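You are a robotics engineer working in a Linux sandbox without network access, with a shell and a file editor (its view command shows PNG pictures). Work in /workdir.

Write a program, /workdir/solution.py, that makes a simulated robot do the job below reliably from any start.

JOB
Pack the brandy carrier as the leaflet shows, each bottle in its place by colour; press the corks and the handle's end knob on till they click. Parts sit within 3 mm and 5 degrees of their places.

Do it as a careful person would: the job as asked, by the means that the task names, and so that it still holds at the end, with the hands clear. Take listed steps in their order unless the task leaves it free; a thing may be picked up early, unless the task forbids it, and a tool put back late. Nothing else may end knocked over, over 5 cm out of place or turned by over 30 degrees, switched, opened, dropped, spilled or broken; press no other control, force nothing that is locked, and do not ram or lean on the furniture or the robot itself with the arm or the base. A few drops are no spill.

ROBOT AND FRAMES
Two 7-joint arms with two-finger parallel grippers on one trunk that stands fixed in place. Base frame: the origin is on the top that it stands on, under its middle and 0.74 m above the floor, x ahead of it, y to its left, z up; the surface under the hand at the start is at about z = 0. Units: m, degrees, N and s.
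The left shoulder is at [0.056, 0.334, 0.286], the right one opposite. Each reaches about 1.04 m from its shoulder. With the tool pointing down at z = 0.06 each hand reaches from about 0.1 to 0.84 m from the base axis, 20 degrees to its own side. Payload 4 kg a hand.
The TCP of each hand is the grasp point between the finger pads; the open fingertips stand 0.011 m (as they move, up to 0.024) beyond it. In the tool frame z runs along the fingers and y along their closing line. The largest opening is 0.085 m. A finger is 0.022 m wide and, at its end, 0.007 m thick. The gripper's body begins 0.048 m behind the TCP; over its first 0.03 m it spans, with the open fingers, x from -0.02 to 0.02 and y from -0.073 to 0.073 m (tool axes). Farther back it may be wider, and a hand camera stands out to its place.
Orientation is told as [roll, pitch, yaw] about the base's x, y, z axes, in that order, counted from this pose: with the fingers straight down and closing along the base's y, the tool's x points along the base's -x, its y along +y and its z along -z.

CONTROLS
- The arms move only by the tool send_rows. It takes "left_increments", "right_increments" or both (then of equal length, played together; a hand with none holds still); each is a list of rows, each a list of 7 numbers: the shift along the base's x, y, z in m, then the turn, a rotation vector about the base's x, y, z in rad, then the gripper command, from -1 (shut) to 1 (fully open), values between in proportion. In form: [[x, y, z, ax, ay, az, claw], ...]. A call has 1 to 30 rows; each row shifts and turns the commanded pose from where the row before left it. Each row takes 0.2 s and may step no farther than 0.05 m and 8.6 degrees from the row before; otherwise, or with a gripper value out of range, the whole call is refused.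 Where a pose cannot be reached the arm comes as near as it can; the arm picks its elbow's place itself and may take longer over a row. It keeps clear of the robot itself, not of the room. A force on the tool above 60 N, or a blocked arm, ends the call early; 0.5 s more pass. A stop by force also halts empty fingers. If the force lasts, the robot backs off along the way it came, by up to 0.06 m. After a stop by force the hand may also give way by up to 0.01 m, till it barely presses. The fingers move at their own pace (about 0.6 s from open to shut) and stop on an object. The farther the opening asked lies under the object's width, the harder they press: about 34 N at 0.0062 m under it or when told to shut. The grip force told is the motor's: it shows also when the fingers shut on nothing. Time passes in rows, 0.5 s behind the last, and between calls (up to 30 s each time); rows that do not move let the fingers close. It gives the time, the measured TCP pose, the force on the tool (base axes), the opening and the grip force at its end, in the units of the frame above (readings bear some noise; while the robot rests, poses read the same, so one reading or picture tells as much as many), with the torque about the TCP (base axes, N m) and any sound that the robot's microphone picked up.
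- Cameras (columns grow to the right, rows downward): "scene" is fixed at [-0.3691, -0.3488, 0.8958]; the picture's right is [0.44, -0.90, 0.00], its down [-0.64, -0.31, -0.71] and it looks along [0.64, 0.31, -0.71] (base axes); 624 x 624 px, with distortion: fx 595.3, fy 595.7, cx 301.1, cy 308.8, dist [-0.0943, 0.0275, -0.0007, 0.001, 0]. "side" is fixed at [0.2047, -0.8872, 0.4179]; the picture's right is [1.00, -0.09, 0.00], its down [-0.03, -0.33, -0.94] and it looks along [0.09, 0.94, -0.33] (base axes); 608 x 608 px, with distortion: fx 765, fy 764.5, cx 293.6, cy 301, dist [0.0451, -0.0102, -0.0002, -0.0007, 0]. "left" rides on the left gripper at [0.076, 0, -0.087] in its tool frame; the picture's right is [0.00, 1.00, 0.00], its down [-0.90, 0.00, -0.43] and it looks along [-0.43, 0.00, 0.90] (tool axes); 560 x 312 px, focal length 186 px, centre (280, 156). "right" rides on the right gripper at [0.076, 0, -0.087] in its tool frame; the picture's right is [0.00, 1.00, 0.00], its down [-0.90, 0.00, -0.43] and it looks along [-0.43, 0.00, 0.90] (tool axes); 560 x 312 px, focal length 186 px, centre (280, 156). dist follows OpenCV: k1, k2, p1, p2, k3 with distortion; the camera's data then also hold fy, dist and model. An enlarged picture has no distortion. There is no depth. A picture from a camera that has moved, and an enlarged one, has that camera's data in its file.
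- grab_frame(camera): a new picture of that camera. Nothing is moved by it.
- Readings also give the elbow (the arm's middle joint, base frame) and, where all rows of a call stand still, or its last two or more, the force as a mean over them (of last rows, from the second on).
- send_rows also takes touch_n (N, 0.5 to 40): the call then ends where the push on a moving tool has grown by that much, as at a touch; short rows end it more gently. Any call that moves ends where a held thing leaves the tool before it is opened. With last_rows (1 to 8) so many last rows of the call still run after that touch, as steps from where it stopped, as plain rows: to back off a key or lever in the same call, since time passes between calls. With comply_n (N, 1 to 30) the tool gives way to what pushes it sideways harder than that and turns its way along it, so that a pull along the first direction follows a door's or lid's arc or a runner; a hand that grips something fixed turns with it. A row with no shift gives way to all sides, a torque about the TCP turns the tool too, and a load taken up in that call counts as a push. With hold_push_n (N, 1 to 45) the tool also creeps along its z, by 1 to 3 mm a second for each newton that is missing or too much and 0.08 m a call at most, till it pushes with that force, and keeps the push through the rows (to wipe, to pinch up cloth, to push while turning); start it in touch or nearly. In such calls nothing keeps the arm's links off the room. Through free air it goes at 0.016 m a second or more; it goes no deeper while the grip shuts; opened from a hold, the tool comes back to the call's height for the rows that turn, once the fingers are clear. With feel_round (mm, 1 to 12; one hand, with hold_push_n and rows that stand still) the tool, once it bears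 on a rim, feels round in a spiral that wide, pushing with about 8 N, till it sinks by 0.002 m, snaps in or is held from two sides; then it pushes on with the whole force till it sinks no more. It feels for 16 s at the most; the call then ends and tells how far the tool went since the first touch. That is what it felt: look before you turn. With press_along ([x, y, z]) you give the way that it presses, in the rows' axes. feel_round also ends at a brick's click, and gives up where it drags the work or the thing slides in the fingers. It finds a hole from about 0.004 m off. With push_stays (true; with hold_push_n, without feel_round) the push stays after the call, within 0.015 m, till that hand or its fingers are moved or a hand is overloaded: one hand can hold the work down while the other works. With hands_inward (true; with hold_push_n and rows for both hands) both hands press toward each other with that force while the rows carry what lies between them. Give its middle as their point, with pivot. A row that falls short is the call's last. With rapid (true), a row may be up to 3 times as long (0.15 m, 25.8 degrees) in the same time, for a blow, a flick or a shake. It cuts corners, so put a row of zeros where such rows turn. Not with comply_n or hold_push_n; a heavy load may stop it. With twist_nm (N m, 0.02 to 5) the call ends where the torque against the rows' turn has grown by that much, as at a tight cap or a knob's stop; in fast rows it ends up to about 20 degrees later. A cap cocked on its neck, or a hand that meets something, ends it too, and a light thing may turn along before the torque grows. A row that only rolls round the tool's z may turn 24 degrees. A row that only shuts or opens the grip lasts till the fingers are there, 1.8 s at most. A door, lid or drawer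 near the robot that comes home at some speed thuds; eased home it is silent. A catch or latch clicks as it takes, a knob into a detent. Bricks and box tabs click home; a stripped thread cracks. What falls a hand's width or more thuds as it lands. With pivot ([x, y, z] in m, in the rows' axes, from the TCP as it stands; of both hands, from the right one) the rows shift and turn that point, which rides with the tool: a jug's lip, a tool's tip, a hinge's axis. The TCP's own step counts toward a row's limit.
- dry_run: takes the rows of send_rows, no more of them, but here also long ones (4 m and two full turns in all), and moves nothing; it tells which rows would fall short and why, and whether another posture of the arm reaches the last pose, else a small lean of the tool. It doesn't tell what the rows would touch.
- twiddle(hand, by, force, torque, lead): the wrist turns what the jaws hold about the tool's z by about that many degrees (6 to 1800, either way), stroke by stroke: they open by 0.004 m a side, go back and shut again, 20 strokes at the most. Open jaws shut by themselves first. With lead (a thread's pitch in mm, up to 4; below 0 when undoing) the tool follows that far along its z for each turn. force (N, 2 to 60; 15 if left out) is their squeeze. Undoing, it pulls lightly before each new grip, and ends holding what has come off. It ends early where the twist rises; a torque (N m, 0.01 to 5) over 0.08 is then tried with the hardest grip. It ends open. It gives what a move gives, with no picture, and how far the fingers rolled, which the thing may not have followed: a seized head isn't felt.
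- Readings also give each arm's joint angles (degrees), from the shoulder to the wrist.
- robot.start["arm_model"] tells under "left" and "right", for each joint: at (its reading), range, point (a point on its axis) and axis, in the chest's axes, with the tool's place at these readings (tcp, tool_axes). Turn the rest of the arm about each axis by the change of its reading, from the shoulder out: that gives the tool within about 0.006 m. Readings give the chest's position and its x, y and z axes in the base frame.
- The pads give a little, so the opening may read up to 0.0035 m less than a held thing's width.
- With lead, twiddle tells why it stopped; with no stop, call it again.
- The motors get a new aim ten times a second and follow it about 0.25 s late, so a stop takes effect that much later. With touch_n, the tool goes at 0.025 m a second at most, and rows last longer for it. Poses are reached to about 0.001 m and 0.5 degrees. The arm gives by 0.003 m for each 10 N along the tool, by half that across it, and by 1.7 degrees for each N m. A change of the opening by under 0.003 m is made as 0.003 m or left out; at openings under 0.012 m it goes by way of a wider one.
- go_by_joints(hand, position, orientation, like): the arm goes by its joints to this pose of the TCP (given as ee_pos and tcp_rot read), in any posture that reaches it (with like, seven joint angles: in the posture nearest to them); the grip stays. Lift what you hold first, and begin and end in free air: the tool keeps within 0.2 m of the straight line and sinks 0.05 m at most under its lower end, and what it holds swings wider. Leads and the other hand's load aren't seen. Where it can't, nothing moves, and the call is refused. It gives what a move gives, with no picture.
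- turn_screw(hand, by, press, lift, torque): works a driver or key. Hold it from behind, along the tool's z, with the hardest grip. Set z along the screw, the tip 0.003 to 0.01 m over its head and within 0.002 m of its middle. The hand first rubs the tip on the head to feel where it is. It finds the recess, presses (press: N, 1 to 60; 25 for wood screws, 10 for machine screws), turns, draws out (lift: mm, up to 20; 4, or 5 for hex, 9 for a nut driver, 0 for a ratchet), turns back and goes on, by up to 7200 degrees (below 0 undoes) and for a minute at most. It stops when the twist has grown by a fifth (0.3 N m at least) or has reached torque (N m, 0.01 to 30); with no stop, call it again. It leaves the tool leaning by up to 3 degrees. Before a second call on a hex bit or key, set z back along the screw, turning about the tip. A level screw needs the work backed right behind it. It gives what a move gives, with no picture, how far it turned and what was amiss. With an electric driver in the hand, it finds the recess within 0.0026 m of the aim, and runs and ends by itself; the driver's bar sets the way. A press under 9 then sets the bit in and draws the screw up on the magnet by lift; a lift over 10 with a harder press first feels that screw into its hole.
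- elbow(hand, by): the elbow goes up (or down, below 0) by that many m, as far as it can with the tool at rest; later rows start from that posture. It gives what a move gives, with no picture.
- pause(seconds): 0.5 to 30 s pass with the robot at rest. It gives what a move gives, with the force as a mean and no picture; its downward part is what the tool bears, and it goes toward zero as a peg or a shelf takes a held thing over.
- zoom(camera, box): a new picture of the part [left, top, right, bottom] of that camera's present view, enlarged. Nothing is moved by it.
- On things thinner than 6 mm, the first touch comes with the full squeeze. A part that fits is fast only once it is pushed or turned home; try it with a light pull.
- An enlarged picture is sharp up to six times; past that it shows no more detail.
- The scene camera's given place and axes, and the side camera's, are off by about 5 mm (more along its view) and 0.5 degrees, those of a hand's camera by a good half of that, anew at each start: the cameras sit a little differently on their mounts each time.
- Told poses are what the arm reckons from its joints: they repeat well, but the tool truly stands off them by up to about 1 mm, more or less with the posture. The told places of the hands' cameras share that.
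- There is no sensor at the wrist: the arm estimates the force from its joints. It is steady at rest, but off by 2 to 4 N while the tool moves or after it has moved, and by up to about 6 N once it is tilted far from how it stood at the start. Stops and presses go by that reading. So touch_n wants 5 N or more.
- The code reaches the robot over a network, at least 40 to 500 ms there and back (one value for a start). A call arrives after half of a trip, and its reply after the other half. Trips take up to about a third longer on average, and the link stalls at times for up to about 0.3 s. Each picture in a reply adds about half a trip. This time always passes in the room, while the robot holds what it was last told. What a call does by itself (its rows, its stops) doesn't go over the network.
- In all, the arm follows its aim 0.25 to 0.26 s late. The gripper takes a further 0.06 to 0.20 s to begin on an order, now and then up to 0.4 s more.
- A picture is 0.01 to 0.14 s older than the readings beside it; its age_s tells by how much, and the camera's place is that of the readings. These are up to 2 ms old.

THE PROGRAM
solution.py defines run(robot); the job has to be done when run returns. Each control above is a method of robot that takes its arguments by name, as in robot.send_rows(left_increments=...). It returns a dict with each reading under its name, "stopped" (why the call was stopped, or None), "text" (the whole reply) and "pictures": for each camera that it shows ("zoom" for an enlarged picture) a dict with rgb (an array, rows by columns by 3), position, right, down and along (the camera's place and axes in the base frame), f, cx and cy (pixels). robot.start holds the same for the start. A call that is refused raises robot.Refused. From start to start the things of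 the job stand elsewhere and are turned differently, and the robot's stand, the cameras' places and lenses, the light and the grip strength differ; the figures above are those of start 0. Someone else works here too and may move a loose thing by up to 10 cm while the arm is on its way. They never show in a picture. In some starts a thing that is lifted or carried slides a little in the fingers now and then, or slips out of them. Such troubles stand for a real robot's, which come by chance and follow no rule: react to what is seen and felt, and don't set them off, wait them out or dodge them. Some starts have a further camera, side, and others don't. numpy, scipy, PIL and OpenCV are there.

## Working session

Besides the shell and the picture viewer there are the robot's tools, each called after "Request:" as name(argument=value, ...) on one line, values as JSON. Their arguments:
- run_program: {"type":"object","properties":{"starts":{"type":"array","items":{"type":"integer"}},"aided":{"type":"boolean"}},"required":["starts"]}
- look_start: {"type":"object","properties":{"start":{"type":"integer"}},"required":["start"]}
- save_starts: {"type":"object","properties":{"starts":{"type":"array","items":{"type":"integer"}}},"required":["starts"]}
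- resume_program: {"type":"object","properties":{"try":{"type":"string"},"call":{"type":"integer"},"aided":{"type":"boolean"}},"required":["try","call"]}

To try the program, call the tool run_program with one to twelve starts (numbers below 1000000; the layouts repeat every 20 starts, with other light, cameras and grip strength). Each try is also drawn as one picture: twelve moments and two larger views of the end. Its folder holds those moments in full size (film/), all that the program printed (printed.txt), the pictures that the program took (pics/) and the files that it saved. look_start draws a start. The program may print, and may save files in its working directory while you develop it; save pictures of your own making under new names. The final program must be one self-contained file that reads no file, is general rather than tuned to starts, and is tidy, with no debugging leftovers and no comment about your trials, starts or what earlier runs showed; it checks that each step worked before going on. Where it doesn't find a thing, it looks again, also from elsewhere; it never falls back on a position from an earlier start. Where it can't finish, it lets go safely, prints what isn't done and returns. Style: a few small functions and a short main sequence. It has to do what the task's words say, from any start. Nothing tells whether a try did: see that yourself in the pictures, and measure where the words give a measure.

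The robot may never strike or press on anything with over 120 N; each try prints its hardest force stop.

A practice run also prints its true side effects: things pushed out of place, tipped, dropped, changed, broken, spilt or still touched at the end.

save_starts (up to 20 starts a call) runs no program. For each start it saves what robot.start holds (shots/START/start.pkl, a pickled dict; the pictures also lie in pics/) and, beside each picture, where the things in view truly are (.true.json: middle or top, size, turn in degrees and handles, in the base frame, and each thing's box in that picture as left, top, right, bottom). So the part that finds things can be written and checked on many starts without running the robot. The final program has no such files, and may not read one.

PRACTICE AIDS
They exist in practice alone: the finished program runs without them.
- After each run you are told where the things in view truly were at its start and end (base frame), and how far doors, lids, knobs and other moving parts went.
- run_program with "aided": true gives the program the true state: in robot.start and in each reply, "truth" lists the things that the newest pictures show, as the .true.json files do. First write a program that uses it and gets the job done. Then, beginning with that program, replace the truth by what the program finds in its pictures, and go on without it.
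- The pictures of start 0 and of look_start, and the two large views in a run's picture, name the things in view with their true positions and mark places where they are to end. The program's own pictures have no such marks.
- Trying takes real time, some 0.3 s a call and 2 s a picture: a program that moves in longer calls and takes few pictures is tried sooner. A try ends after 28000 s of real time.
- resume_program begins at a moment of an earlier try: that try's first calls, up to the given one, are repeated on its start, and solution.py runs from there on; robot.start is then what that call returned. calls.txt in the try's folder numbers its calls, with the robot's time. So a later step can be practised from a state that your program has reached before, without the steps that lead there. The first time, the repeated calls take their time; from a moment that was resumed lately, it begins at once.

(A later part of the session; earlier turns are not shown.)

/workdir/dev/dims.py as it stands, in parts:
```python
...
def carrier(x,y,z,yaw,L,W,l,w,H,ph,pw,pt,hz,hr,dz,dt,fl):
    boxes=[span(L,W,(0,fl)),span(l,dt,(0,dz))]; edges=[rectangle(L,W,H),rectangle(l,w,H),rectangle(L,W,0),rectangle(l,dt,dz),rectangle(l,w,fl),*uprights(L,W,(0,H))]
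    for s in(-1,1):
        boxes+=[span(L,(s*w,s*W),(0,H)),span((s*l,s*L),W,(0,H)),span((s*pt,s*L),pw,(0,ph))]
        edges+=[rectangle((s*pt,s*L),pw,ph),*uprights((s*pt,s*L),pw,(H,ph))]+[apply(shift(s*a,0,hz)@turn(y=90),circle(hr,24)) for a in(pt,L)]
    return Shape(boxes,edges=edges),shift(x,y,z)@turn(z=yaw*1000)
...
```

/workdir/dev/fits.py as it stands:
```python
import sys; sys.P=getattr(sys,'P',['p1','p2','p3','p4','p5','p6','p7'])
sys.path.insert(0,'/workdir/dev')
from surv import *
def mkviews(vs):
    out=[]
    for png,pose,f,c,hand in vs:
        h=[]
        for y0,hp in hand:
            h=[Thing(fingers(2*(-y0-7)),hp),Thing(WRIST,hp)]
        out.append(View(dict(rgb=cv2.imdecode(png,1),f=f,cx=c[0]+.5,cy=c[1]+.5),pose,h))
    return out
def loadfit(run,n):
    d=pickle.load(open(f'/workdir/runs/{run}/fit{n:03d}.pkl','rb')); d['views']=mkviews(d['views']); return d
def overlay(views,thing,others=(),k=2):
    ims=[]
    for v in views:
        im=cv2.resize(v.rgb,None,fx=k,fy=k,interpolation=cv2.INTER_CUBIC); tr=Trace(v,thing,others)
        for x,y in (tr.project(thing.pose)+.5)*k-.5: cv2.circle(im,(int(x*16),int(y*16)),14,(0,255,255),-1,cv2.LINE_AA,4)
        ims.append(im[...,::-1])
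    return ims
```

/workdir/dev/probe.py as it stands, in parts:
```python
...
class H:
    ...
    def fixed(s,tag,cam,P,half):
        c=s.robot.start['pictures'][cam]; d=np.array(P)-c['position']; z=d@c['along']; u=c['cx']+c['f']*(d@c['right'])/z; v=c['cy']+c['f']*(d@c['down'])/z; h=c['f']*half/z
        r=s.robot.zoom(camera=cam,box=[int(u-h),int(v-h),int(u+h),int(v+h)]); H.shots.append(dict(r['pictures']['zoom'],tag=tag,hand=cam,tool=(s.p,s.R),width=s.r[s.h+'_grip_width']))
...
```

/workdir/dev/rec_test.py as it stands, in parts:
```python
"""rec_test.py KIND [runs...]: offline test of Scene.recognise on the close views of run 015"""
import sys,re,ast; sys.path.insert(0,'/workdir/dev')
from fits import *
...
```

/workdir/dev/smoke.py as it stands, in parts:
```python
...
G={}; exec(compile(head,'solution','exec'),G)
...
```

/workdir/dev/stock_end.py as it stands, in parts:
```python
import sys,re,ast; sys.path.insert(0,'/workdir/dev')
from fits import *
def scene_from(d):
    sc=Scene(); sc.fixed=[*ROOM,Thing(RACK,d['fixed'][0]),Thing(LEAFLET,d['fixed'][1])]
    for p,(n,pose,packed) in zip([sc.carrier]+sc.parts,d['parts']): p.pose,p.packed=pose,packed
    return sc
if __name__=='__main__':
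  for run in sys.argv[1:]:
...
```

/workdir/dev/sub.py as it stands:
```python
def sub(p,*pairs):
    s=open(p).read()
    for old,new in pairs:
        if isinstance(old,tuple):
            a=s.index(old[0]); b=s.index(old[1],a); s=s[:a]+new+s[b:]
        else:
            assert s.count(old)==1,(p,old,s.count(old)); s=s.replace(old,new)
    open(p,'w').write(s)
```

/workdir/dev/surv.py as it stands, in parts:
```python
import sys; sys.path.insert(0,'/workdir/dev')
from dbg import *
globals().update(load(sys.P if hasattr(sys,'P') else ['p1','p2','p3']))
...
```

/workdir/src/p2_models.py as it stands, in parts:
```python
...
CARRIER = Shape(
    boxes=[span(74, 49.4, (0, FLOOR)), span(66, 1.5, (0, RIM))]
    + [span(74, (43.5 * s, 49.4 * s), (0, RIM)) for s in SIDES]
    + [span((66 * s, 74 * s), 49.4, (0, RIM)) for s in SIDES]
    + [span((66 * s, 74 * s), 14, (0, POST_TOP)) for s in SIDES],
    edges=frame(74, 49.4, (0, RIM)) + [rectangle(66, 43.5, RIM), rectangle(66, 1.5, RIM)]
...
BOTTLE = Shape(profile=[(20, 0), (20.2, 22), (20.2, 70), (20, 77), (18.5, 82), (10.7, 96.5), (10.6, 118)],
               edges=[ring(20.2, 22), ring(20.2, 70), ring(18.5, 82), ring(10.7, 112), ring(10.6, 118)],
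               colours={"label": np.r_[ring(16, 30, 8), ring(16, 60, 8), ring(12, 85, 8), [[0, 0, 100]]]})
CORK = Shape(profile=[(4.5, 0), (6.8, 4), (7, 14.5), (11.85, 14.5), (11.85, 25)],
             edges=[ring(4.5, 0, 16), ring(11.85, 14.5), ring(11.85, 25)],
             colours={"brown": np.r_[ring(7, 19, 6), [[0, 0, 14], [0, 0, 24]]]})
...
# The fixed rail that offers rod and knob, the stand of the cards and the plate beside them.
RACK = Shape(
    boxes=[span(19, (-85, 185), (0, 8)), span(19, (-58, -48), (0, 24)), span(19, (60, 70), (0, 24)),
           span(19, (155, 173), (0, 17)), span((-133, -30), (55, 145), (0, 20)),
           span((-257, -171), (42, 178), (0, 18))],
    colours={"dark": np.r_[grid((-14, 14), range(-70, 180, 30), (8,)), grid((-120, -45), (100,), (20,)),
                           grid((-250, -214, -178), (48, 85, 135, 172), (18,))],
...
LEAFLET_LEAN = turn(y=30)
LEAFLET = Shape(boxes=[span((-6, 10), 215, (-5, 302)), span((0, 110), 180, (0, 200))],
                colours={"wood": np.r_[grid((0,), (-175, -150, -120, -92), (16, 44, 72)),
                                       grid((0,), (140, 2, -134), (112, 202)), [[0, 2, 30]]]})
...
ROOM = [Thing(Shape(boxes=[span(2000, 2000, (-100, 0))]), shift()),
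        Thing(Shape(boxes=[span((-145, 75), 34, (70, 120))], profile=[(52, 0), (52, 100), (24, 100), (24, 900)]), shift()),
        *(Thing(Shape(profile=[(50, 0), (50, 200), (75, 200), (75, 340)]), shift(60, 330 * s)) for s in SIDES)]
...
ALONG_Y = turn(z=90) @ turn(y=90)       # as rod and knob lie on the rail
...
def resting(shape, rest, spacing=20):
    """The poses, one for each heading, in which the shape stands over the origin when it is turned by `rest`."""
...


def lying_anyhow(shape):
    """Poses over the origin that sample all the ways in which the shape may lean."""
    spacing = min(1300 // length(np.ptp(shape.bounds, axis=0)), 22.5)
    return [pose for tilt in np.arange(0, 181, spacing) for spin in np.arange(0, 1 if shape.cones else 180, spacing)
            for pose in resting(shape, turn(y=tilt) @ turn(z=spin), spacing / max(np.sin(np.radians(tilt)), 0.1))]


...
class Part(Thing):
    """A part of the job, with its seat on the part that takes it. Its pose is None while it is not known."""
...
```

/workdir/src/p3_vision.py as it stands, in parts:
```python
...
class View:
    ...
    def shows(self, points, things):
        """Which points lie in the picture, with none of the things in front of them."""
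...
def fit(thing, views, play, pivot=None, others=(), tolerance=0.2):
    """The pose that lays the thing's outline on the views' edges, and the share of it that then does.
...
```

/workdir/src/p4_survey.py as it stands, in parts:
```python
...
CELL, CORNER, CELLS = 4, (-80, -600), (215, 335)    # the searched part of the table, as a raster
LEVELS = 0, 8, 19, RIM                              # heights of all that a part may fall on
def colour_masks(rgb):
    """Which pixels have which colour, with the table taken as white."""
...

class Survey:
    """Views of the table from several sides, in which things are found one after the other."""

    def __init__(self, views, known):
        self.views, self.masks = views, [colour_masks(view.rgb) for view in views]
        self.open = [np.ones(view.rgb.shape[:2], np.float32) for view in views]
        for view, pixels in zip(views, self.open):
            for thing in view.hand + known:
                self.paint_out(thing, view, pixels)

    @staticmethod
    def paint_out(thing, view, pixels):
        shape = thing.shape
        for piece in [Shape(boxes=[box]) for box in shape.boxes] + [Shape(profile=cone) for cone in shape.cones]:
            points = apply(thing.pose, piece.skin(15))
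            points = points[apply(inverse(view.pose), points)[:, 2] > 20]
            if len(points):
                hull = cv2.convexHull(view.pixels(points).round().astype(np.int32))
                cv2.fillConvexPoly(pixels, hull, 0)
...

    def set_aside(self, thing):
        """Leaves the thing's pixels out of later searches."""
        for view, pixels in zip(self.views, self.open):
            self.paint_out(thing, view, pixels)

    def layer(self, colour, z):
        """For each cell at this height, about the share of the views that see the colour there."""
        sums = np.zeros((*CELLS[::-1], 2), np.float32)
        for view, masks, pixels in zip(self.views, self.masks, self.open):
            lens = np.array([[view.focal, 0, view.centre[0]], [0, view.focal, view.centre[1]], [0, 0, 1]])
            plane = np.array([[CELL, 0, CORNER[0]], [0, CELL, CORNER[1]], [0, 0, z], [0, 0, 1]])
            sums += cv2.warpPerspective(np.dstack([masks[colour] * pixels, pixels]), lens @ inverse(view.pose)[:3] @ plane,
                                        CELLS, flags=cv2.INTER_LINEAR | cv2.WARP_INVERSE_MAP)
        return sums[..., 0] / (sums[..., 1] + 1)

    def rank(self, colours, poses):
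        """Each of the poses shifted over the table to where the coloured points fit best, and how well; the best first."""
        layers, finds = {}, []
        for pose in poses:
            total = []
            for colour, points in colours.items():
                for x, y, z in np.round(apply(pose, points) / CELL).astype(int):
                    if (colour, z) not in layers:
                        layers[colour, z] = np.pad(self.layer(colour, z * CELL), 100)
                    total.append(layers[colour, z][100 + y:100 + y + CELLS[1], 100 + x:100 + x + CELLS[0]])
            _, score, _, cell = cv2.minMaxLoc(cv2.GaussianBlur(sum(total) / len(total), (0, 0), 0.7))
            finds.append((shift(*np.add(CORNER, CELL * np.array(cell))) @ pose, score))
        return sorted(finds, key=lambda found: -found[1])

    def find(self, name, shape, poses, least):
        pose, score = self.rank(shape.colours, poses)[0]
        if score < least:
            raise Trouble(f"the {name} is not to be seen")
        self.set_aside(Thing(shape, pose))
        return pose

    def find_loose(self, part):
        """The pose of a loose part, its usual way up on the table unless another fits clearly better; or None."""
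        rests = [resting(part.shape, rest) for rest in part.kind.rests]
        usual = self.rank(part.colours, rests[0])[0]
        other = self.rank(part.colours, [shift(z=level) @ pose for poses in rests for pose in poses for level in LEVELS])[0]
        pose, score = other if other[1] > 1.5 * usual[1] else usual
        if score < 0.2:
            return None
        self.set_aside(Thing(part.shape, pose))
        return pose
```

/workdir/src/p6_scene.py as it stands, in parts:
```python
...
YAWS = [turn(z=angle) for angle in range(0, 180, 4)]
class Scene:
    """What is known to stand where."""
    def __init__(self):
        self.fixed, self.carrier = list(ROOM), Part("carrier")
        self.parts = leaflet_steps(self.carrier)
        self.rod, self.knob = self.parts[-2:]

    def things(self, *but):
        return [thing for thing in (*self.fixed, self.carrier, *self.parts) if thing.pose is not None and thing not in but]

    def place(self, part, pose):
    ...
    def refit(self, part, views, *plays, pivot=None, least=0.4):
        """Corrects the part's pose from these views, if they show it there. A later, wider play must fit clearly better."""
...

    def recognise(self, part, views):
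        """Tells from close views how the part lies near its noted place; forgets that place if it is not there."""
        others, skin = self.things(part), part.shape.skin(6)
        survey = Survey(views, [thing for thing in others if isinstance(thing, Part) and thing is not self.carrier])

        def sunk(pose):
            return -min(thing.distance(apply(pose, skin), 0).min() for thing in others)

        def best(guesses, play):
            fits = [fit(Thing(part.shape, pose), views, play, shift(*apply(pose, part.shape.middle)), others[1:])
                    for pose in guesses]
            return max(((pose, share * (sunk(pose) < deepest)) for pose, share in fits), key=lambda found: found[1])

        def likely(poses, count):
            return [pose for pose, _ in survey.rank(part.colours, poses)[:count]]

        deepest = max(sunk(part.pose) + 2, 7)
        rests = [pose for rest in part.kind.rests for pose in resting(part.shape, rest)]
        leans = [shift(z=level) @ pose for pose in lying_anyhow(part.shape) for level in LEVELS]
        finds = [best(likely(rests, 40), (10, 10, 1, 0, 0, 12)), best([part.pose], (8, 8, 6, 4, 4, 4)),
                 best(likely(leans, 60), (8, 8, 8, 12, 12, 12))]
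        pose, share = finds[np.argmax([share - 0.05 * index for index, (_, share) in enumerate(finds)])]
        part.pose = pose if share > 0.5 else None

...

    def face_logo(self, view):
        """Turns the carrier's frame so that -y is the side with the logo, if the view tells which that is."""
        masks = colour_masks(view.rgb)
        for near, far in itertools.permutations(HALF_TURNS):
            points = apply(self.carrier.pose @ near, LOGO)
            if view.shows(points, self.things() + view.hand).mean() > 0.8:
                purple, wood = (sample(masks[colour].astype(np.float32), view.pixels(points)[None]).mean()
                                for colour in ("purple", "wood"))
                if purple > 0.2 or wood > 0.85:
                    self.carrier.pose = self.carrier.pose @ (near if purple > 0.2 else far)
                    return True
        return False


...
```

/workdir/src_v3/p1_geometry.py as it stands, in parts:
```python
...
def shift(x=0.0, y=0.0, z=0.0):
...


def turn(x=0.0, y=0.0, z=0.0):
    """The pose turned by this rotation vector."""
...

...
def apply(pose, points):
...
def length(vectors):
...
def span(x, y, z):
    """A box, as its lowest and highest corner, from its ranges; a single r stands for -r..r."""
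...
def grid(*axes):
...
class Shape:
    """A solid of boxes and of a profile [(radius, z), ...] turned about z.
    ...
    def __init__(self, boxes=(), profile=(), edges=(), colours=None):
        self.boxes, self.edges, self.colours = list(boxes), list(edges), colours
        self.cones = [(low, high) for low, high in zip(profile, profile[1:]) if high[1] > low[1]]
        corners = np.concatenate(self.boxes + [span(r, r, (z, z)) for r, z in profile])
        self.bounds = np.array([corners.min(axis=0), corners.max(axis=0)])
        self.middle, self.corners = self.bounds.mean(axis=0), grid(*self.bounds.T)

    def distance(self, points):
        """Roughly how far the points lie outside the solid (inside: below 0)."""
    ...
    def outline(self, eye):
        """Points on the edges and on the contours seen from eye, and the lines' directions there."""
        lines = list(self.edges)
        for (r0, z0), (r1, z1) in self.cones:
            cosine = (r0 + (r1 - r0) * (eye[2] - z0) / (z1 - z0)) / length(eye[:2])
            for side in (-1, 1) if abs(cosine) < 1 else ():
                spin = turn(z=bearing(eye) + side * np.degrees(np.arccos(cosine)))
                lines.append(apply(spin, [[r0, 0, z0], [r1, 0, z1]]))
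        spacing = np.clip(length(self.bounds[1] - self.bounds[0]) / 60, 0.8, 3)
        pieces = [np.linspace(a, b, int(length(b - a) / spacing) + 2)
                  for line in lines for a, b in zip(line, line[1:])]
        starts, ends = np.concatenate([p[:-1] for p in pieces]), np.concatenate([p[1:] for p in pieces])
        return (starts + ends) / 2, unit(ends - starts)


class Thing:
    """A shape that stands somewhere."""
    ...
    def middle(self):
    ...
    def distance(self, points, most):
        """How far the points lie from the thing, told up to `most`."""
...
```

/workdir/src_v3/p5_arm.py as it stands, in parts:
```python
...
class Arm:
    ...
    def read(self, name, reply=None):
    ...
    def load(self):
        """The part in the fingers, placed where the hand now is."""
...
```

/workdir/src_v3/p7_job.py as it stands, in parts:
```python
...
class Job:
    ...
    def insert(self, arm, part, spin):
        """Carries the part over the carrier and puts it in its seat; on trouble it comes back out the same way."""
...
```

View /workdir/tmp/rec_card.jpg

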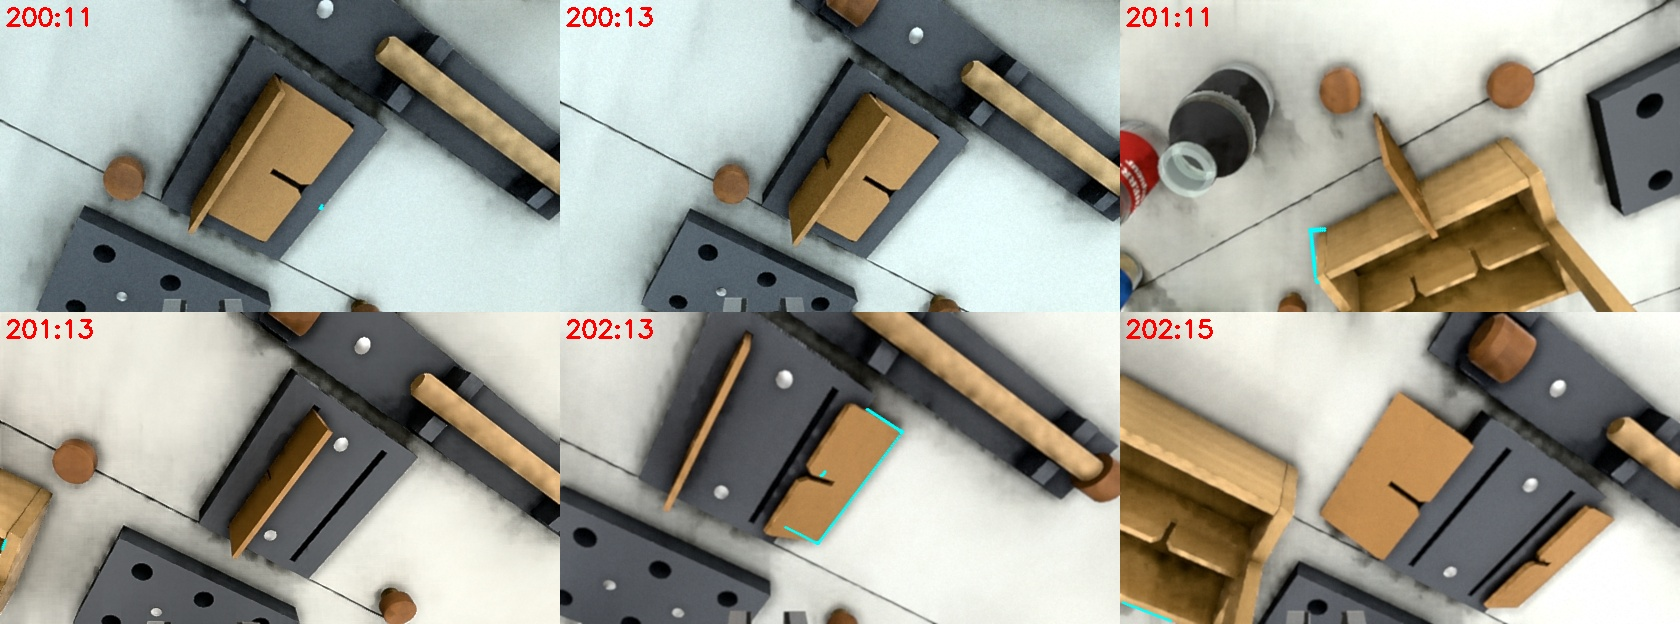

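```bash
cd /workdir && cat > tmp/e1.py <<'E'
import sys; sys.path.insert(0,'/workdir/dev')
from sub import sub
sub('src/p2_models.py',
(("RACK = Shape(","    colours={\"dark\""),'''RACK = Shape(
    boxes=[span(x, y, (-30, top)) for x, y, top in (
        (19, (-85, 185), 8), (19, (-58, -48), 24), (19, (60, 70), 24), (19, (155, 173), 17),
        *(((-133, -30), between, 20) for between in ((55, 75), (75, 125), (125, 145))), ((-257, -171), (42, 178), 18))],
'''))
sub('src/p4_survey.py',
(("class Survey:","    @staticmethod"),'''class Survey:
    """Views of the table from several sides, in which things are sought by colour outside what is known."""

    def __init__(self, views, known):
        self.views, self.masks, self.layers = views, [colour_masks(view.rgb) for view in views], {}
        self.open = [np.ones(view.rgb.shape[:2], np.float32) for view in views]
        for view, pixels in zip(views, self.open):
            for thing in view.hand + known:
                self.paint_out(thing, view, pixels)

'''),
(("    def set_aside(self","    def layer("),""),
(("    def layer(","        sums = np.zeros"),'''    def layer(self, colour, z):
        """For each cell at this height, about the share of the views that see the colour there."""
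'''),
(("    def rank(","    def find(self"),'''    def rank(self, colours, poses):
        """Each of the poses shifted over the table to where the coloured points fit best, and how well; the best first."""
        finds = []
        for pose in poses:
            total = []
            for colour, points in colours.items():
                for x, y, z in np.round(apply(pose, points) / CELL).astype(int):
                    if (colour, z) not in self.layers:
                        self.layers[colour, z] = np.pad(self.layer(colour, z * CELL), 100)
                    total.append(self.layers[colour, z][100 + y:100 + y + CELLS[1], 100 + x:100 + x + CELLS[0]])
            _, score, _, cell = cv2.minMaxLoc(cv2.GaussianBlur(sum(total) / len(total), (0, 0), 0.7))
            finds.append((shift(*np.add(CORNER, CELL * np.array(cell))) @ pose, score))
        return sorted(finds, key=lambda found: -found[1])

'''),
("        self.set_aside(Thing(shape, pose))\n",""),
(('        pose, score = other if','        return pose\n'),'''        pose, score = other if other[1] > (1 + (27 / part.shape.size) ** 2) * usual[1] else usual
'''),
)
s=open('src/p4_survey.py').read()
s=s[:s.rindex("        return pose\n")]+"        return pose if score > 0.2 else None\n"
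open('src/p4_survey.py','w').write(s)
sub('src/p1_geometry.py',
("        self.middle, self.corners = self.bounds.mean(axis=0), grid(*self.bounds.T)\n",
 "        self.middle, self.corners = self.bounds.mean(axis=0), grid(*self.bounds.T)\n        self.size = length(self.bounds[1] - self.bounds[0])\n"),
("np.clip(length(self.bounds[1] - self.bounds[0]) / 60, 0.8, 3)","np.clip(self.size / 60, 0.8, 3)"))
sub('src/p2_models.py',("1300 // length(np.ptp(shape.bounds, axis=0))","1300 // shape.size"))
sub('src/p6_scene.py',
(("    def recognise(","    def face_logo"),'''    def survey(self, views, part):
        """The views without the known things that the part could be taken for."""
        beneath = [ROOM[0], self.rack] + [self.carrier] * (part.shape is BOTTLE)
        return Survey(views, self.things(part, *beneath))

    def recognise(self, part, views):
        """Tells from close views how the part lies near its noted place; forgets that place if it is not there."""
        survey, others, skin = self.survey(views, part), self.things(part), part.shape.skin(6)

        def sunk(pose):
            return -min(thing.distance(apply(pose, skin), 0).min() for thing in others)

        def rate(guess, play):
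            pose, share = fit(Thing(part.shape, guess), views, play, shift(*apply(guess, part.shape.middle)), others[1:])
            shown = np.mean([view.shows(apply(pose, skin), others + view.hand) for view in views])
            return pose, share * min(shown / 0.6, 1) * (sunk(pose) < 7)

        def best(poses, count, play):
            guesses = (pose for pose, _ in survey.rank(part.colours, poses) if sunk(pose) < 12)
            return max((rate(pose, play) for pose in itertools.islice(guesses, count)), key=lambda found: found[1], default=(None, 0))

        rests = [pose for rest in part.kind.rests for pose in resting(part.shape, rest)]
        leans = [shift(z=level) @ pose for pose in lying_anyhow(part.shape) for level in LEVELS]
        finds = [best(rests, 30, (10, 10, 1, 0, 0, 12)), rate(part.pose, (8, 8, 6, 4, 4, 4)), best(leans, 60, (8, 8, 8, 12, 12, 12))]
        self.dbg = [round(share, 2) for _, share in finds]
        pose, share = finds[np.argmax([share - 0.05 * index for index, (_, share) in enumerate(finds)])]
        part.pose = pose if share > 0.5 else None

    def find_fixtures(self, views):
        """Finds the rack with the parts that it offers, the carrier and the leaflet in views from above."""
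        rack = Survey(views, ROOM[1:]).find("rack", RACK, [shift()], 0.4)
        self.rack.pose = rack @ shift(y=-3)
        offered = shift(-81, 72, 4), shift(-81, 122, 4), shift(0, -93.5, 26) @ ALONG_Y, shift(0, 152, 23.5) @ ALONG_Y
        for part, place in zip([*self.parts[:2], self.rod, self.knob], offered):
            part.pose = rack @ place
        self.carrier.pose = Survey(views, self.things(ROOM[0], self.carrier)).find("carrier", CARRIER, YAWS, 0.35)
        leans = [turn(z=angle) @ LEAFLET_LEAN for angle in range(-60, 91, 4)]
        self.leaflet.pose = Survey(views, self.things(ROOM[0])).find("leaflet", LEAFLET, leans, 0.15)

    def take_stock(self, views, but=None):
        """Finds the carrier, the loose bottles and corks and whatever is lost in views from above."""
        if self.leaflet.pose is None:
            self.find_fixtures(views)
        for part in self.parts:
            if part.shape in (BOTTLE, CORK) and not part.packed and part is not but:
                part.pose = None
        packed = [part for part in self.parts if part.packed]
        pose = Survey(views, self.things(ROOM[0], self.carrier, *packed)).find("carrier", CARRIER, YAWS, 0.35)
        self.place(self.carrier, pose if pose[:3, 0] @ self.carrier.pose[:3, 0] > 0 else pose @ turn(z=180))
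        self.refit(self.carrier, views, (8, 8, 0, 0, 0, 8), least=0.2)
        for part in sorted(self.parts, key=lambda part: (part.shape is not BOTTLE, -part.shape.size)):
            if part.pose is None:
                part.pose = self.survey(views, part).find_loose(part)

'''),
("        self.fixed, self.carrier = list(ROOM), Part(\"carrier\")\n","        self.rack, self.leaflet, self.carrier = Thing(RACK, None), Thing(LEAFLET, None), Part(\"carrier\")\n"),
("        return [thing for thing in (*self.fixed, self.carrier, *self.parts) if thing.pose is not None and thing not in but]\n",
"        things = *ROOM, self.rack, self.leaflet, self.carrier, *self.parts\n        return [thing for thing in things if thing.pose is not None and thing not in but]\n"))
E
python3 tmp/e1.py; grep -n "fixed" dev/*.py src/*.py | cut -c1-220
```

```text
dev/dims.py:21:def fitdims(build,x0,idx,out,ranges=(2,1.2,0.8,0.6),per=0.3,fixed=()):
dev/dims.py:39:            return np.r_[np.concatenate(o),x[n:]*0.3/per,(x[:n]-x00)*[100 if k in fixed else 0.2 for k in names]]
dev/dims4.py:16:    fitdims(bottle,dict(x=P[0]*1000,y=P[1]*1000,z=P[2]*1000-118,r=20,l0=19.5,l1=68,s0=79,rs=18.5,hn=95,rn=10.7,s1=112),[n-3+i],'b%d'%i,ranges=(2.5,2,1.5,1,0.8,0.6),per=0.01,fixed=('y',))
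dev/hooks.py:76:            _pickle.dump(dict(views=_pv(a[0]), parts=[(p.name, p.pose, p.packed) for p in [self.carrier] + self.parts], fixed=[t.pose for t in self.fixed[4:]]), open(f"survey{_N[1]:02d}.pkl", "wb"))
dev/hooks.py:79:            _pickle.dump(dict(part=self.part.name, goal=a[0], parts=[(p.name, p.pose, p.packed) for p in [sc.carrier] + sc.parts], fixed=[t.pose for t in sc.fixed[4:]], mishaps=[x.mishaps for x in self.ar
dev/layout.py:10:    rack=xy([t for t in T if 'rod' in t['name']][0]); sc.fixed.append(Thing(RACK,rack))
dev/layout.py:18:    if leaflet is not None: sc.fixed.append(Thing(LEAFLET,leaflet))
dev/plan_dbg.py:6:    sc.fixed+=[Thing(RACK,d['fixed'][0]),Thing(LEAFLET,d['fixed'][1])]
dev/probe.py:58:    def fixed(s,tag,cam,P,half):
dev/rand_test.py:5:    g=np.random.default_rng(seed); s=g.choice(sorted(LEAF)); j=job_from_truth(s,LEAF[s]); sc=j.scene; r=sc.fixed[4].pose[:2,3]
dev/rand_test.py:11:            xy=q.pose[:2,3]-o.fixed[4].pose[:2,3]+r+g.normal(0,20,2); pose=shift(*xy)@turn(z=g.uniform(0,360))
dev/rec_test.py:17:    sc=Scene(); sc.fixed=[*ROOM,Thing(RACK,s['fixed'][0]),Thing(LEAFLET,s['fixed'][1])]
dev/smoke.py:12:        self.fixed+=[G['Thing'](G['RACK'],true.fixed[4].pose),G['Thing'](G['LEAFLET'],true.fixed[5].pose)]; self.carrier.pose=true.carrier.pose
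dev/stock_end.py:4:    sc=Scene(); sc.fixed=[*ROOM,Thing(RACK,d['fixed'][0]),Thing(LEAFLET,d['fixed'][1])]
src/p2_models.py:35:# The fixed rail that offers rod and knob, the stand of the cards and the plate beside them.
```

```bash
cd /workdir && python3 - <<'E'
import re
def rep(f,*pairs):
    s=open(f).read()
    for a,b in pairs:
        assert a in s,(f,a); s=s.replace(a,b)
    open(f,'w').write(s)
rep('dev/hooks.py',("[t.pose for t in self.fixed[4:]]","[self.rack.pose, self.leaflet.pose]"),("[t.pose for t in sc.fixed[4:]]","[sc.rack.pose, sc.leaflet.pose]"))
rep('dev/layout.py',("sc.fixed.append(Thing(RACK,rack))","sc.rack.pose=rack"),("sc.fixed.append(Thing(LEAFLET,leaflet))","sc.leaflet.pose=leaflet"))
rep('dev/plan_dbg.py',("sc.fixed+=[Thing(RACK,d['fixed'][0]),Thing(LEAFLET,d['fixed'][1])]","sc.rack.pose,sc.leaflet.pose=d['fixed']"))
rep('dev/rand_test.py',("sc.fixed[4].pose","sc.rack.pose"),("o.fixed[4].pose","o.rack.pose"))
rep('dev/rec_test.py',("sc.fixed=[*ROOM,Thing(RACK,s['fixed'][0]),Thing(LEAFLET,s['fixed'][1])]","sc.rack.pose,sc.leaflet.pose=s['fixed']"))
rep('dev/stock_end.py',("sc.fixed=[*ROOM,Thing(RACK,d['fixed'][0]),Thing(LEAFLET,d['fixed'][1])]","sc.rack.pose,sc.leaflet.pose=d['fixed']"))
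rep('dev/smoke.py',("self.fixed+=[G['Thing'](G['RACK'],true.fixed[4].pose),G['Thing'](G['LEAFLET'],true.fixed[5].pose)]","self.rack.pose,self.leaflet.pose=true.rack.pose,true.leaflet.pose"))
E
cat dev/layout.py dev/rand_test.py dev/stock_test.py
export OMP_NUM_THREADS=1 OPENBLAS_NUM_THREADS=1; (timeout 560 python3 dev/rec_test.py rod > tmp/a.txt 2>&1 &  timeout 560 python3 dev/rec_test.py card 200 201 202 203 205 209 217 > tmp/b.txt 2>&1; wait); cat tmp/a.txt tmp/b.txt
```

```text
import sys; sys.P=['p1','p2','p3','p4','p5','p6','p7']
sys.path.insert(0,'/workdir/dev')
from surv import *
NAMES=dict(cherry='red',walnut='black',fig='blue',plum='purple',quince='yellow',sage='green')
class R: start={f"{s}_{k}":v for s in ('left','right') for k,v in dict(grip_width=.085,ee_pos=[0,0,0],tcp_rot=[0,0,0]).items()}
def job_from_truth(s,leaflet=None):
    j=Job(R); sc=j.scene; T=truth(s)
    for a in j.arms: a.pose=a.rest
    xy=lambda t: shift(1000*t['centre'][0],1000*t['centre'][1])
    rack=xy([t for t in T if 'rod' in t['name']][0]); sc.rack.pose=rack
    for part,place in zip(sc.parts[:2]+sc.parts[-2:],(shift(-81,75,4),shift(-81,125,4),shift(0,-90.5,26)@ALONG_Y,shift(0,155,23.5)@ALONG_Y)): part.pose=rack@place
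    t=[t for t in T if 'carrier' in t['name']][0]; sc.carrier.pose=xy(t)@turn(z=t['yaw'])
    for t in T:
        n=t['name'].split()[0]
        if n in NAMES: [p for p in sc.parts if p.name==NAMES[n]+' bottle'][0].pose=xy(t)
    corks=[t for t in T if t['name']=='cork']
    for p,t in zip(sc.parts[8:14],corks): p.pose=xy(t)
    if leaflet is not None: sc.leaflet.pose=leaflet
    return j
def draw(j,extra=()):
    im=np.full((400,600,3),255,np.uint8)
    px=lambda p: np.c_[350-p[:,1]/2,350-p[:,0]/2].astype(np.int32)
    for th in j.scene.things(ROOM[0]):
        for x,y in px(apply(th.pose,th.shape.skin(5))):
            if 0<=x<600 and 0<=y<400: im[y,x]=(0,0,200) if th.shape is CORK else (0,130,0) if th.shape is BOTTLE else (90,90,90)
    for pose in extra: cv2.polylines(im,[px(apply(pose,rectangle(74,49.4,0)))],True,(255,0,0))
    return im
if __name__=='__main__':
    ims=[]
    for s in map(int,sys.argv[1:]):
        j=job_from_truth(s); im=draw(j,[Planner(j.scene,j.arms,j.scene.carrier).working_spot()])[30:,50:560].copy(); cv2.putText(im,str(s),(5,20),0,.7,(0,0,0),2); ims.append(im)
    while len(ims)%4: ims.append(ims[0]*0)
    cv2.imwrite('/workdir/tmp/m.png',np.vstack([np.hstack(ims[i:i+4]) for i in range(0,len(ims),4)]))
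import sys; sys.path.insert(0,'/workdir/dev')
from plan_test import *
SRC=[job_from_truth(s,LEAF.get(s)).scene for s in range(20)]
def random_job(seed):
    g=np.random.default_rng(seed); s=g.choice(sorted(LEAF)); j=job_from_truth(s,LEAF[s]); sc=j.scene; r=sc.rack.pose[:2,3]
    for p in [sc.carrier]+sc.parts[2:14]: p.pose=None
    for i,p in [(-1,sc.carrier)]+list(enumerate(sc.parts))[2:14]:
        while True:
            o=SRC[g.integers(20)]; q=o.carrier if i<0 else o.parts[g.integers(2,8) if i<8 else g.integers(8,14)]
            if q.pose is None: continue
            xy=q.pose[:2,3]-o.rack.pose[:2,3]+r+g.normal(0,20,2); pose=shift(*xy)@turn(z=g.uniform(0,360))
            if i>=8 and g.random()<0.06: pose=pose@resting(CORK,64.3)[0]
            sk=apply(pose,p.shape.skin(10))
            if xy[0]>40 and min(t.distance(sk,50).min() for t in sc.things(ROOM[0]))>(22 if i<8 else 15): p.pose=pose; break
    return j
if __name__=='__main__':
  for s in range(int(sys.argv[1]),int(sys.argv[2])):
    j=random_job(s); t0=time.time(); print('rand',s,flush=True)
    for part in [j.scene.carrier]+j.scene.parts: do(j,part,len(sys.argv)>3)
import sys; sys.path.insert(0,'/workdir/dev')
from fits import *
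NAMES=dict(cherry='red',walnut='black',fig='blue',plum='purple',quince='yellow',sage='green')
for run in sys.argv[1:]:
    s=int(run.split('start')[1]); f=sorted(glob.glob(f'/workdir/runs/{run}/survey*.pkl'))[0]
    d=pickle.load(open(f,'rb')); vs=mkviews(d['views']); sc=Scene(); t=time.time(); sc.take_stock(vs); T=truth(s)
    out=[]
    for p in [sc.carrier]+sc.parts:
        if p.pose is None: out.append(f'{p.name}:None'); continue
        m=p.middle(); e=min(length(m[:2]-1000*np.array(t_['centre'][:2])) for t_ in T); tilt=np.degrees(np.arccos(p.pose[2,2]))
        if p is not sc.knob: out.append(f"{e:.0f}"+(f"z{p.pose[2,3]:.0f}" if p.shape in (BOTTLE,CORK) and p.pose[2,3]>7 else "")+(f'(t{tilt:.0f})' if tilt>1 else ''))
    print(run,' '.join(out),f'{time.time()-t:.0f}s', 'cork tilts', [t_.get('tilt') for t_ in T if t_['name']=='cork' and t_.get('tilt')])
200:99 [ 487. -270.    9.] t92 y9 | [ 486. -270.    8.] t92 b92 x-88 err 1.4 [np.float64(0.87), np.float64(0.0), np.float64(0.91)] 23s
201:27 [ 490. -255.   26.] t92 y-166 | [ 491. -255.   28.] t91 b102 x4 err 1.7 [np.float64(0.4), np.float64(0.0), np.float64(0.86)] 22s
202:101 [ 500. -259.   26.] t90 y0 | [ 503. -256.   42.] t102 b92 x-105 err 16.1 [np.float64(0.18), np.float64(0.0), np.float64(0.61)] 23s
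203:27 [ 516. -157.   20.] t84 y-160 | [ 515. -157.   23.] t82 b102 x87 err 3.4 [np.float64(0.32), np.float64(0.0), np.float64(0.76)] 35s
205:99 [ 467. -304.   20.] t84 y16 | [ 467. -304.   23.] t83 b104 x79 err 2.6 [np.float64(0.25), np.float64(0.0), np.float64(0.76)] 22s
206:27 [ 552. -322.    9.] t92 y5 | [ 552. -323.    9.] t92 b97 x-83 err 0.8 [np.float64(0.84), np.float64(0.0), np.float64(0.82)] 24s
209:89 [ 436. -307.   24.] t90 y179 | [ 436. -307.   24.] t90 b88 x22 err 0.5 [np.float64(0.27), np.float64(0.0), np.float64(0.83)] 21s
211:28 [ 350. -101.    9.] t92 y-156 | [ 352. -101.    9.] t92 b94 x-86 err 1.6 [np.float64(0.76), np.float64(0.0), np.float64(0.79)] 27s
213:28 [ 426. -268.   39.] t110 y58 | [ 426. -268.   40.] t110 b86 x-102 err 0.7 [np.float64(0.17), np.float64(0.0), np.float64(0.81)] 27s
214:27 [ 387. -113.   44.] t67 y-63 | [ 388. -113.   46.] t66 b88 x85 err 2.5 [np.float64(0.2), np.float64(0.0), np.float64(0.81)] 28s
217:27 [ 490. -358.   31.] t90 y-179 | [ 491. -358.   33.] t89 b90 x165 err 1.9 [np.float64(0.43), np.float64(0.0), np.float64(0.8)] 24s
218:27 [ 443. -337.   19.] t84 y-53 | [ 444. -338.   24.] t82 b60 x10 err 5.3 [np.float64(0.26), np.float64(0.0), np.float64(0.77)] 21s
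200:11 [ 320. -102.   20.] t90 y0 | None [0, np.float64(0.0), np.float64(0.44)] 31s
200:13 [320. -72.  43.] t0 y0 | [320. -72.  44.] t0 b143 x0 err 0.7 [np.float64(0.48), np.float64(0.84), np.float64(0.76)] 31s
201:11 [364.  52.  43.] t90 y-105 | [363.  53.  42.] t90 b4 x4 err 1.4 [np.float64(0.75), np.float64(0.26), np.float64(0.79)] 44s
201:13 [ 419. -125.   29.] t0 y0 | [ 419. -125.   28.] t0 b0 x-0 err 0.9 [np.float64(0.84), np.float64(0.88), np.float64(0.89)] 32s
202:13 [ 421. -204.   14.] t121 y0 | [ 420. -204.   16.] t121 b-90 x0 err 1.9 [np.float64(0.18), np.float64(0.0), np.float64(0.72)] 42s
202:15 [414. -83.  11.] t112 y0 | [412. -85.   2.] t90 b90 x180 err 9.4 [np.float64(0.52), np.float64(0.0), np.float64(0.58)] 42s
203:11 [454.  48.  10.] t90 y155 | None [np.float64(0.36), np.float64(0.0), np.float64(0.48)] 41s
203:13 [419. -25.  29.] t0 y0 | [418. -26.  29.] t1 b95 x0 err 1.0 [np.float64(0.77), np.float64(0.87), np.float64(0.88)] 35s
205:11 [ 368. -201.   20.] t90 y0 | None [0, np.float64(0.0), np.float64(0.39)] 27s
205:13  | [ 376. -171.   72.] t65 b178 x-172 [np.float64(0.25), np.float64(0.28), np.float64(0.51)] 26s
209:11 [ 538. -168.    2.] t90 y-179 | [ 538. -169.    2.] t90 b91 x-179 err 0.5 [np.float64(0.91), np.float64(0.0), np.float64(0.91)] 40s
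209:13 [ 427. -243.   13.] t118 y0 | [ 427. -242.   15.] t118 b90 x-180 err 1.8 [np.float64(0.29), np.float64(0.0), np.float64(0.75)] 42s
217:11 [365. -85.   2.] t90 y26 | [364. -85.   2.] t90 b116 x-154 err 0.6 [np.float64(0.89), np.float64(0.0), np.float64(0.9)] 43s
217:13 [ 420. -243.   43.] t0 y-36 | [ 420. -244.   44.] t0 b-173 x144 err 1.0 [np.float64(0.37), np.float64(0.0), np.float64(0.9)] 27s
```

```bash
cd /workdir && cat > tmp/v1.py <<'E'
import sys; sys.path.insert(0,'/workdir/dev')
from fits import *
ims=[]
for r,n in [(200,11),(202,15),(203,11),(205,11),(205,13),(202,101)]:
    d=loadfit(f'015_start{r}',n); row=[]
    for v in d['views']:
        row.append(v.rgb[...,::-1].copy())
    m=colour_masks(d['views'][0].rgb)['card']; row.append(np.dstack([m*255]*3).astype(np.uint8))
    cv2.putText(row[0],f'{r}:{n}',(5,25),0,.8,(0,0,255),2); ims.append(np.hstack(row))
cv2.imwrite('/workdir/tmp/m.jpg',cv2.resize(np.vstack(ims),None,fx=.75,fy=.75,interpolation=cv2.INTER_AREA))
E
python3 tmp/v1.py
```

```text
(no output)
```

View /workdir/tmp/m.jpg

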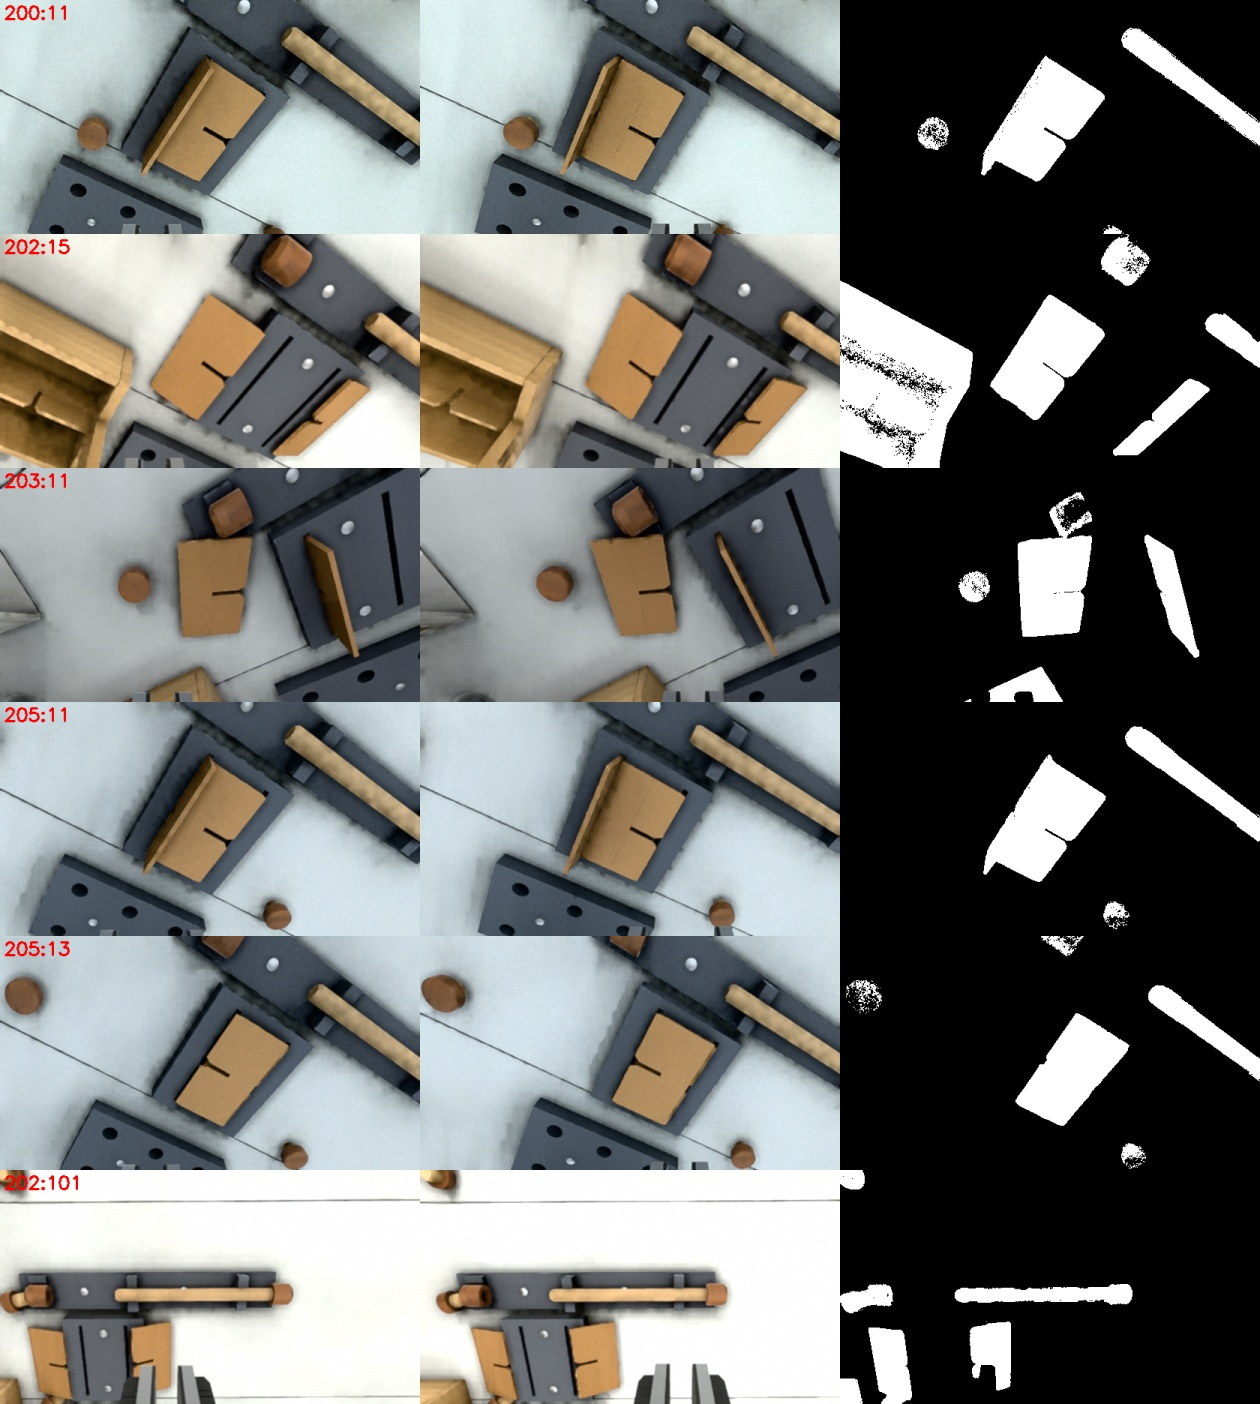

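```bash
cd /workdir && cat > tmp/v2.py <<'E'
import sys; sys.path.insert(0,'/workdir/dev')
from fits import *
def setup(r,n):
    run=f'015_start{r}'; d=loadfit(run,n); s=pickle.load(open(sorted(glob.glob(f"/workdir/runs/{run}/survey*.pkl"))[-1],'rb'))
    sc=Scene(); sc.rack.pose,sc.leaflet.pose=s['fixed']; o=dict(d['others'])
    for p in [sc.carrier]+sc.parts: p.pose=o.get(p.name)
    part=next(p for p in sc.parts if p.name==d['name']); part.pose=d['start']; return sc,part,d['views']
if __name__=='__main__':
  for r,n in [(200,11),(202,15),(203,11),(202,101)]:
    sc,part,views=setup(r,n); sv=sc.survey(views,part); others=sc.things(part); skin=part.shape.skin(6)
    sunk=lambda pose:-min(t.distance(apply(pose,skin),0).min() for t in others)
    leans=[shift(z=level)@pose for pose in lying_anyhow(part.shape) for level in LEVELS]; t=time.time(); R=sv.rank(part.colours,leans)
    print(r,n,len(leans),part.middle(),time.time()-t, [v.pose[:3,3] for v in views])
    for p,s in R[:12]: print('  ',round(s,3),apply(p,part.shape.middle).round(),'z',p[:3,2].round(2),'y',p[:3,1].round(2),round(sunk(p),1))
E
OMP_NUM_THREADS=1 python3 tmp/v2.py
```

```text
200 11 14224 [ 320. -102.   20.] 7.070782661437988 [array([384.6 , -17.11, 251.67]), array([423.19, -88.41, 253.66])]
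   0.665 [336. -96.  47.] z [-0.97 -0.1   0.21] y [ 0.15 -0.96  0.22] 18.8
   0.665 [328. -96.  49.] z [-0.9   0.12  0.42] y [-0.04 -0.98  0.2 ] 19.2
   0.664 [328. -96.  49.] z [ 0.89  0.   -0.45] y [ 0.09 -0.98  0.17] 20.0
   0.664 [328. -96.  49.] z [ 0.88 -0.15 -0.45] y [-0.08 -0.98  0.17] 20.0
   0.664 [ 336. -104.   45.] z [ 0.97  0.   -0.24] y [ 0.1  -0.91  0.39] 8.5
   0.663 [336. -96.  47.] z [-0.97  0.12  0.21] y [-0.08 -0.97  0.22] 18.6
   0.663 [332. -92.  47.] z [ 0.95 -0.2  -0.24] y [-0.15 -0.97  0.19] 20.0
   0.662 [332. -96.  47.] z [ 0.97  0.   -0.24] y [ 0.05 -0.98  0.19] 20.0
   0.661 [332. -96.  49.] z [-0.9  -0.1   0.42] y [ 0.2  -0.96  0.2 ] 20.0
   0.661 [328. -92.  49.] z [-0.84  0.34  0.42] y [-0.28 -0.94  0.2 ] 20.0
   0.66 [ 336. -104.   44.] z [-0.97  0.12  0.21] y [-0.02 -0.9   0.43] 7.0
   0.66 [ 328. -100.   54.] z [-0.84  0.34  0.42] y [-0.17 -0.9   0.4 ] 7.4
202 15 14224 [414. -83.  11.] 6.7056884765625 [array([480.23,   3.13, 246.03]), array([518.4 , -65.75, 245.92])]
   0.656 [432. -84.  45.] z [ 0.97  0.   -0.24] y [ 0.1  -0.91  0.39] -0.0
   0.654 [432. -84.  40.] z [ 0.99 -0.16 -0.02] y [-0.14 -0.9   0.41] 0.4
   0.654 [432. -84.  40.] z [-0.98  0.19 -0.02] y [-0.18 -0.88  0.44] 2.7
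   0.65 [432. -84.  44.] z [-0.97  0.12  0.21] y [-0.02 -0.9   0.43] 0.1
   0.649 [428. -84.  45.] z [ 0.95 -0.2  -0.24] y [-0.09 -0.91  0.39] -0.0
   0.649 [432. -72.  47.] z [-0.97 -0.1   0.21] y [ 0.11 -0.99  0.  ] -0.0
   0.649 [432. -88.  40.] z [ 1.    0.   -0.02] y [ 0.01 -0.91  0.41] 0.9
   0.649 [432. -80.  47.] z [-0.97 -0.1   0.21] y [ 0.15 -0.96  0.22] -0.0
   0.648 [428. -76.  49.] z [ 0.89  0.   -0.45] y [ 0.09 -0.98  0.17] -0.0
   0.648 [420. -84.  46.] z [-0.84  0.34  0.42] y [-0.17 -0.9   0.4 ] -0.0
   0.648 [428. -76.  49.] z [ 0.88 -0.15 -0.45] y [-0.08 -0.98  0.17] -0.0
   0.647 [428. -76.  49.] z [-0.9   0.12  0.42] y [-0.04 -0.98  0.2 ] -0.0
203 11 14224 [454.  48.  10.] 7.133938789367676 [array([558.8 ,  35.56, 241.78]), array([517.7 , -34.53, 240.58])]
   0.643 [476.  44.  47.] z [ 0.88 -0.41 -0.24] y [0.46 0.86 0.22] -0.0
   0.635 [472.  44.  49.] z [ 0.88 -0.15 -0.45] y [0.27 0.94 0.2 ] -0.0
   0.635 [476.  44.  47.] z [ 0.95 -0.2  -0.24] y [0.25 0.94 0.22] -0.0
   0.634 [472.  44.  49.] z [-0.84  0.34  0.42] y [0.45 0.88 0.17] -0.0
   0.633 [472.  32.  47.] z [ 0.76 -0.6  -0.24] y [-0.57 -0.8   0.19] 1.3
   0.632 [476.  40.  47.] z [-0.92  0.34  0.21] y [0.38 0.91 0.19] -0.0
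   0.632 [472.  36.  48.] z [ 0.88 -0.41 -0.24] y [0.42 0.91 0.  ] 2.9
   0.631 [472.  40.  50.] z [-0.73  0.54  0.42] y [-0.6 -0.8  0. ] -0.0
   0.631 [468.  40.  50.] z [ 0.81 -0.37 -0.45] y [0.41 0.91 0.  ] -0.0
   0.629 [472.  36.  47.] z [-0.92  0.34  0.21] y [-0.35 -0.94  0.  ] 4.8
   0.629 [472.  44.  49.] z [ 0.81 -0.37 -0.45] y [0.5  0.84 0.2 ] -0.0
   0.628 [468.  40.  50.] z [-0.84  0.34  0.42] y [-0.38 -0.93  0.  ] -0.0
202 101 3424 [ 500. -259.   26.] 2.141752243041992 [array([ 560.48, -217.45,  324.94]), array([ 560.65, -297.13,  324.63])]
   0.656 [ 496. -264.   18.] z [-0.02  1.   -0.02] y [-1.   -0.02  0.  ] 4.0
   0.652 [ 496. -264.   10.] z [-0.02  1.   -0.02] y [-1.   -0.02  0.  ] 5.8
   0.649 [ 500. -260.   29.] z [-0.02  1.   -0.02] y [-1.   -0.02  0.  ] 2.4
   0.649 [ 500. -256.   26.] z [-0.03  0.99 -0.14] y [-1.   -0.03  0.  ] 5.0
   0.648 [ 500. -256.   29.] z [-0.07  0.96 -0.26] y [-1.   -0.07  0.  ] 8.0
   0.637 [ 500. -260.   28.] z [-0.03  0.99  0.1 ] y [-1.   -0.03  0.  ] 3.0
   0.637 [ 496. -260.   18.] z [-0.03  0.99 -0.14] y [-1.   -0.03  0.  ] 8.0
   0.635 [ 500. -268.   30.] z [0.06 0.97 0.22] y [-1.    0.07  0.  ] 3.2
   0.628 [ 500. -256.   37.] z [-0.07  0.96 -0.26] y [-1.   -0.07  0.  ] 3.8
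   0.625 [ 500. -256.   37.] z [-0.03  0.99 -0.14] y [-1.   -0.03  0.  ] 2.5
   0.623 [ 504. -260.   49.] z [0.06 0.97 0.22] y [-1.    0.07  0.  ] -0.0
   0.613 [ 504. -252.   48.] z [-0.07  0.96 -0.26] y [-1.   -0.07  0.  ] 0.4
```

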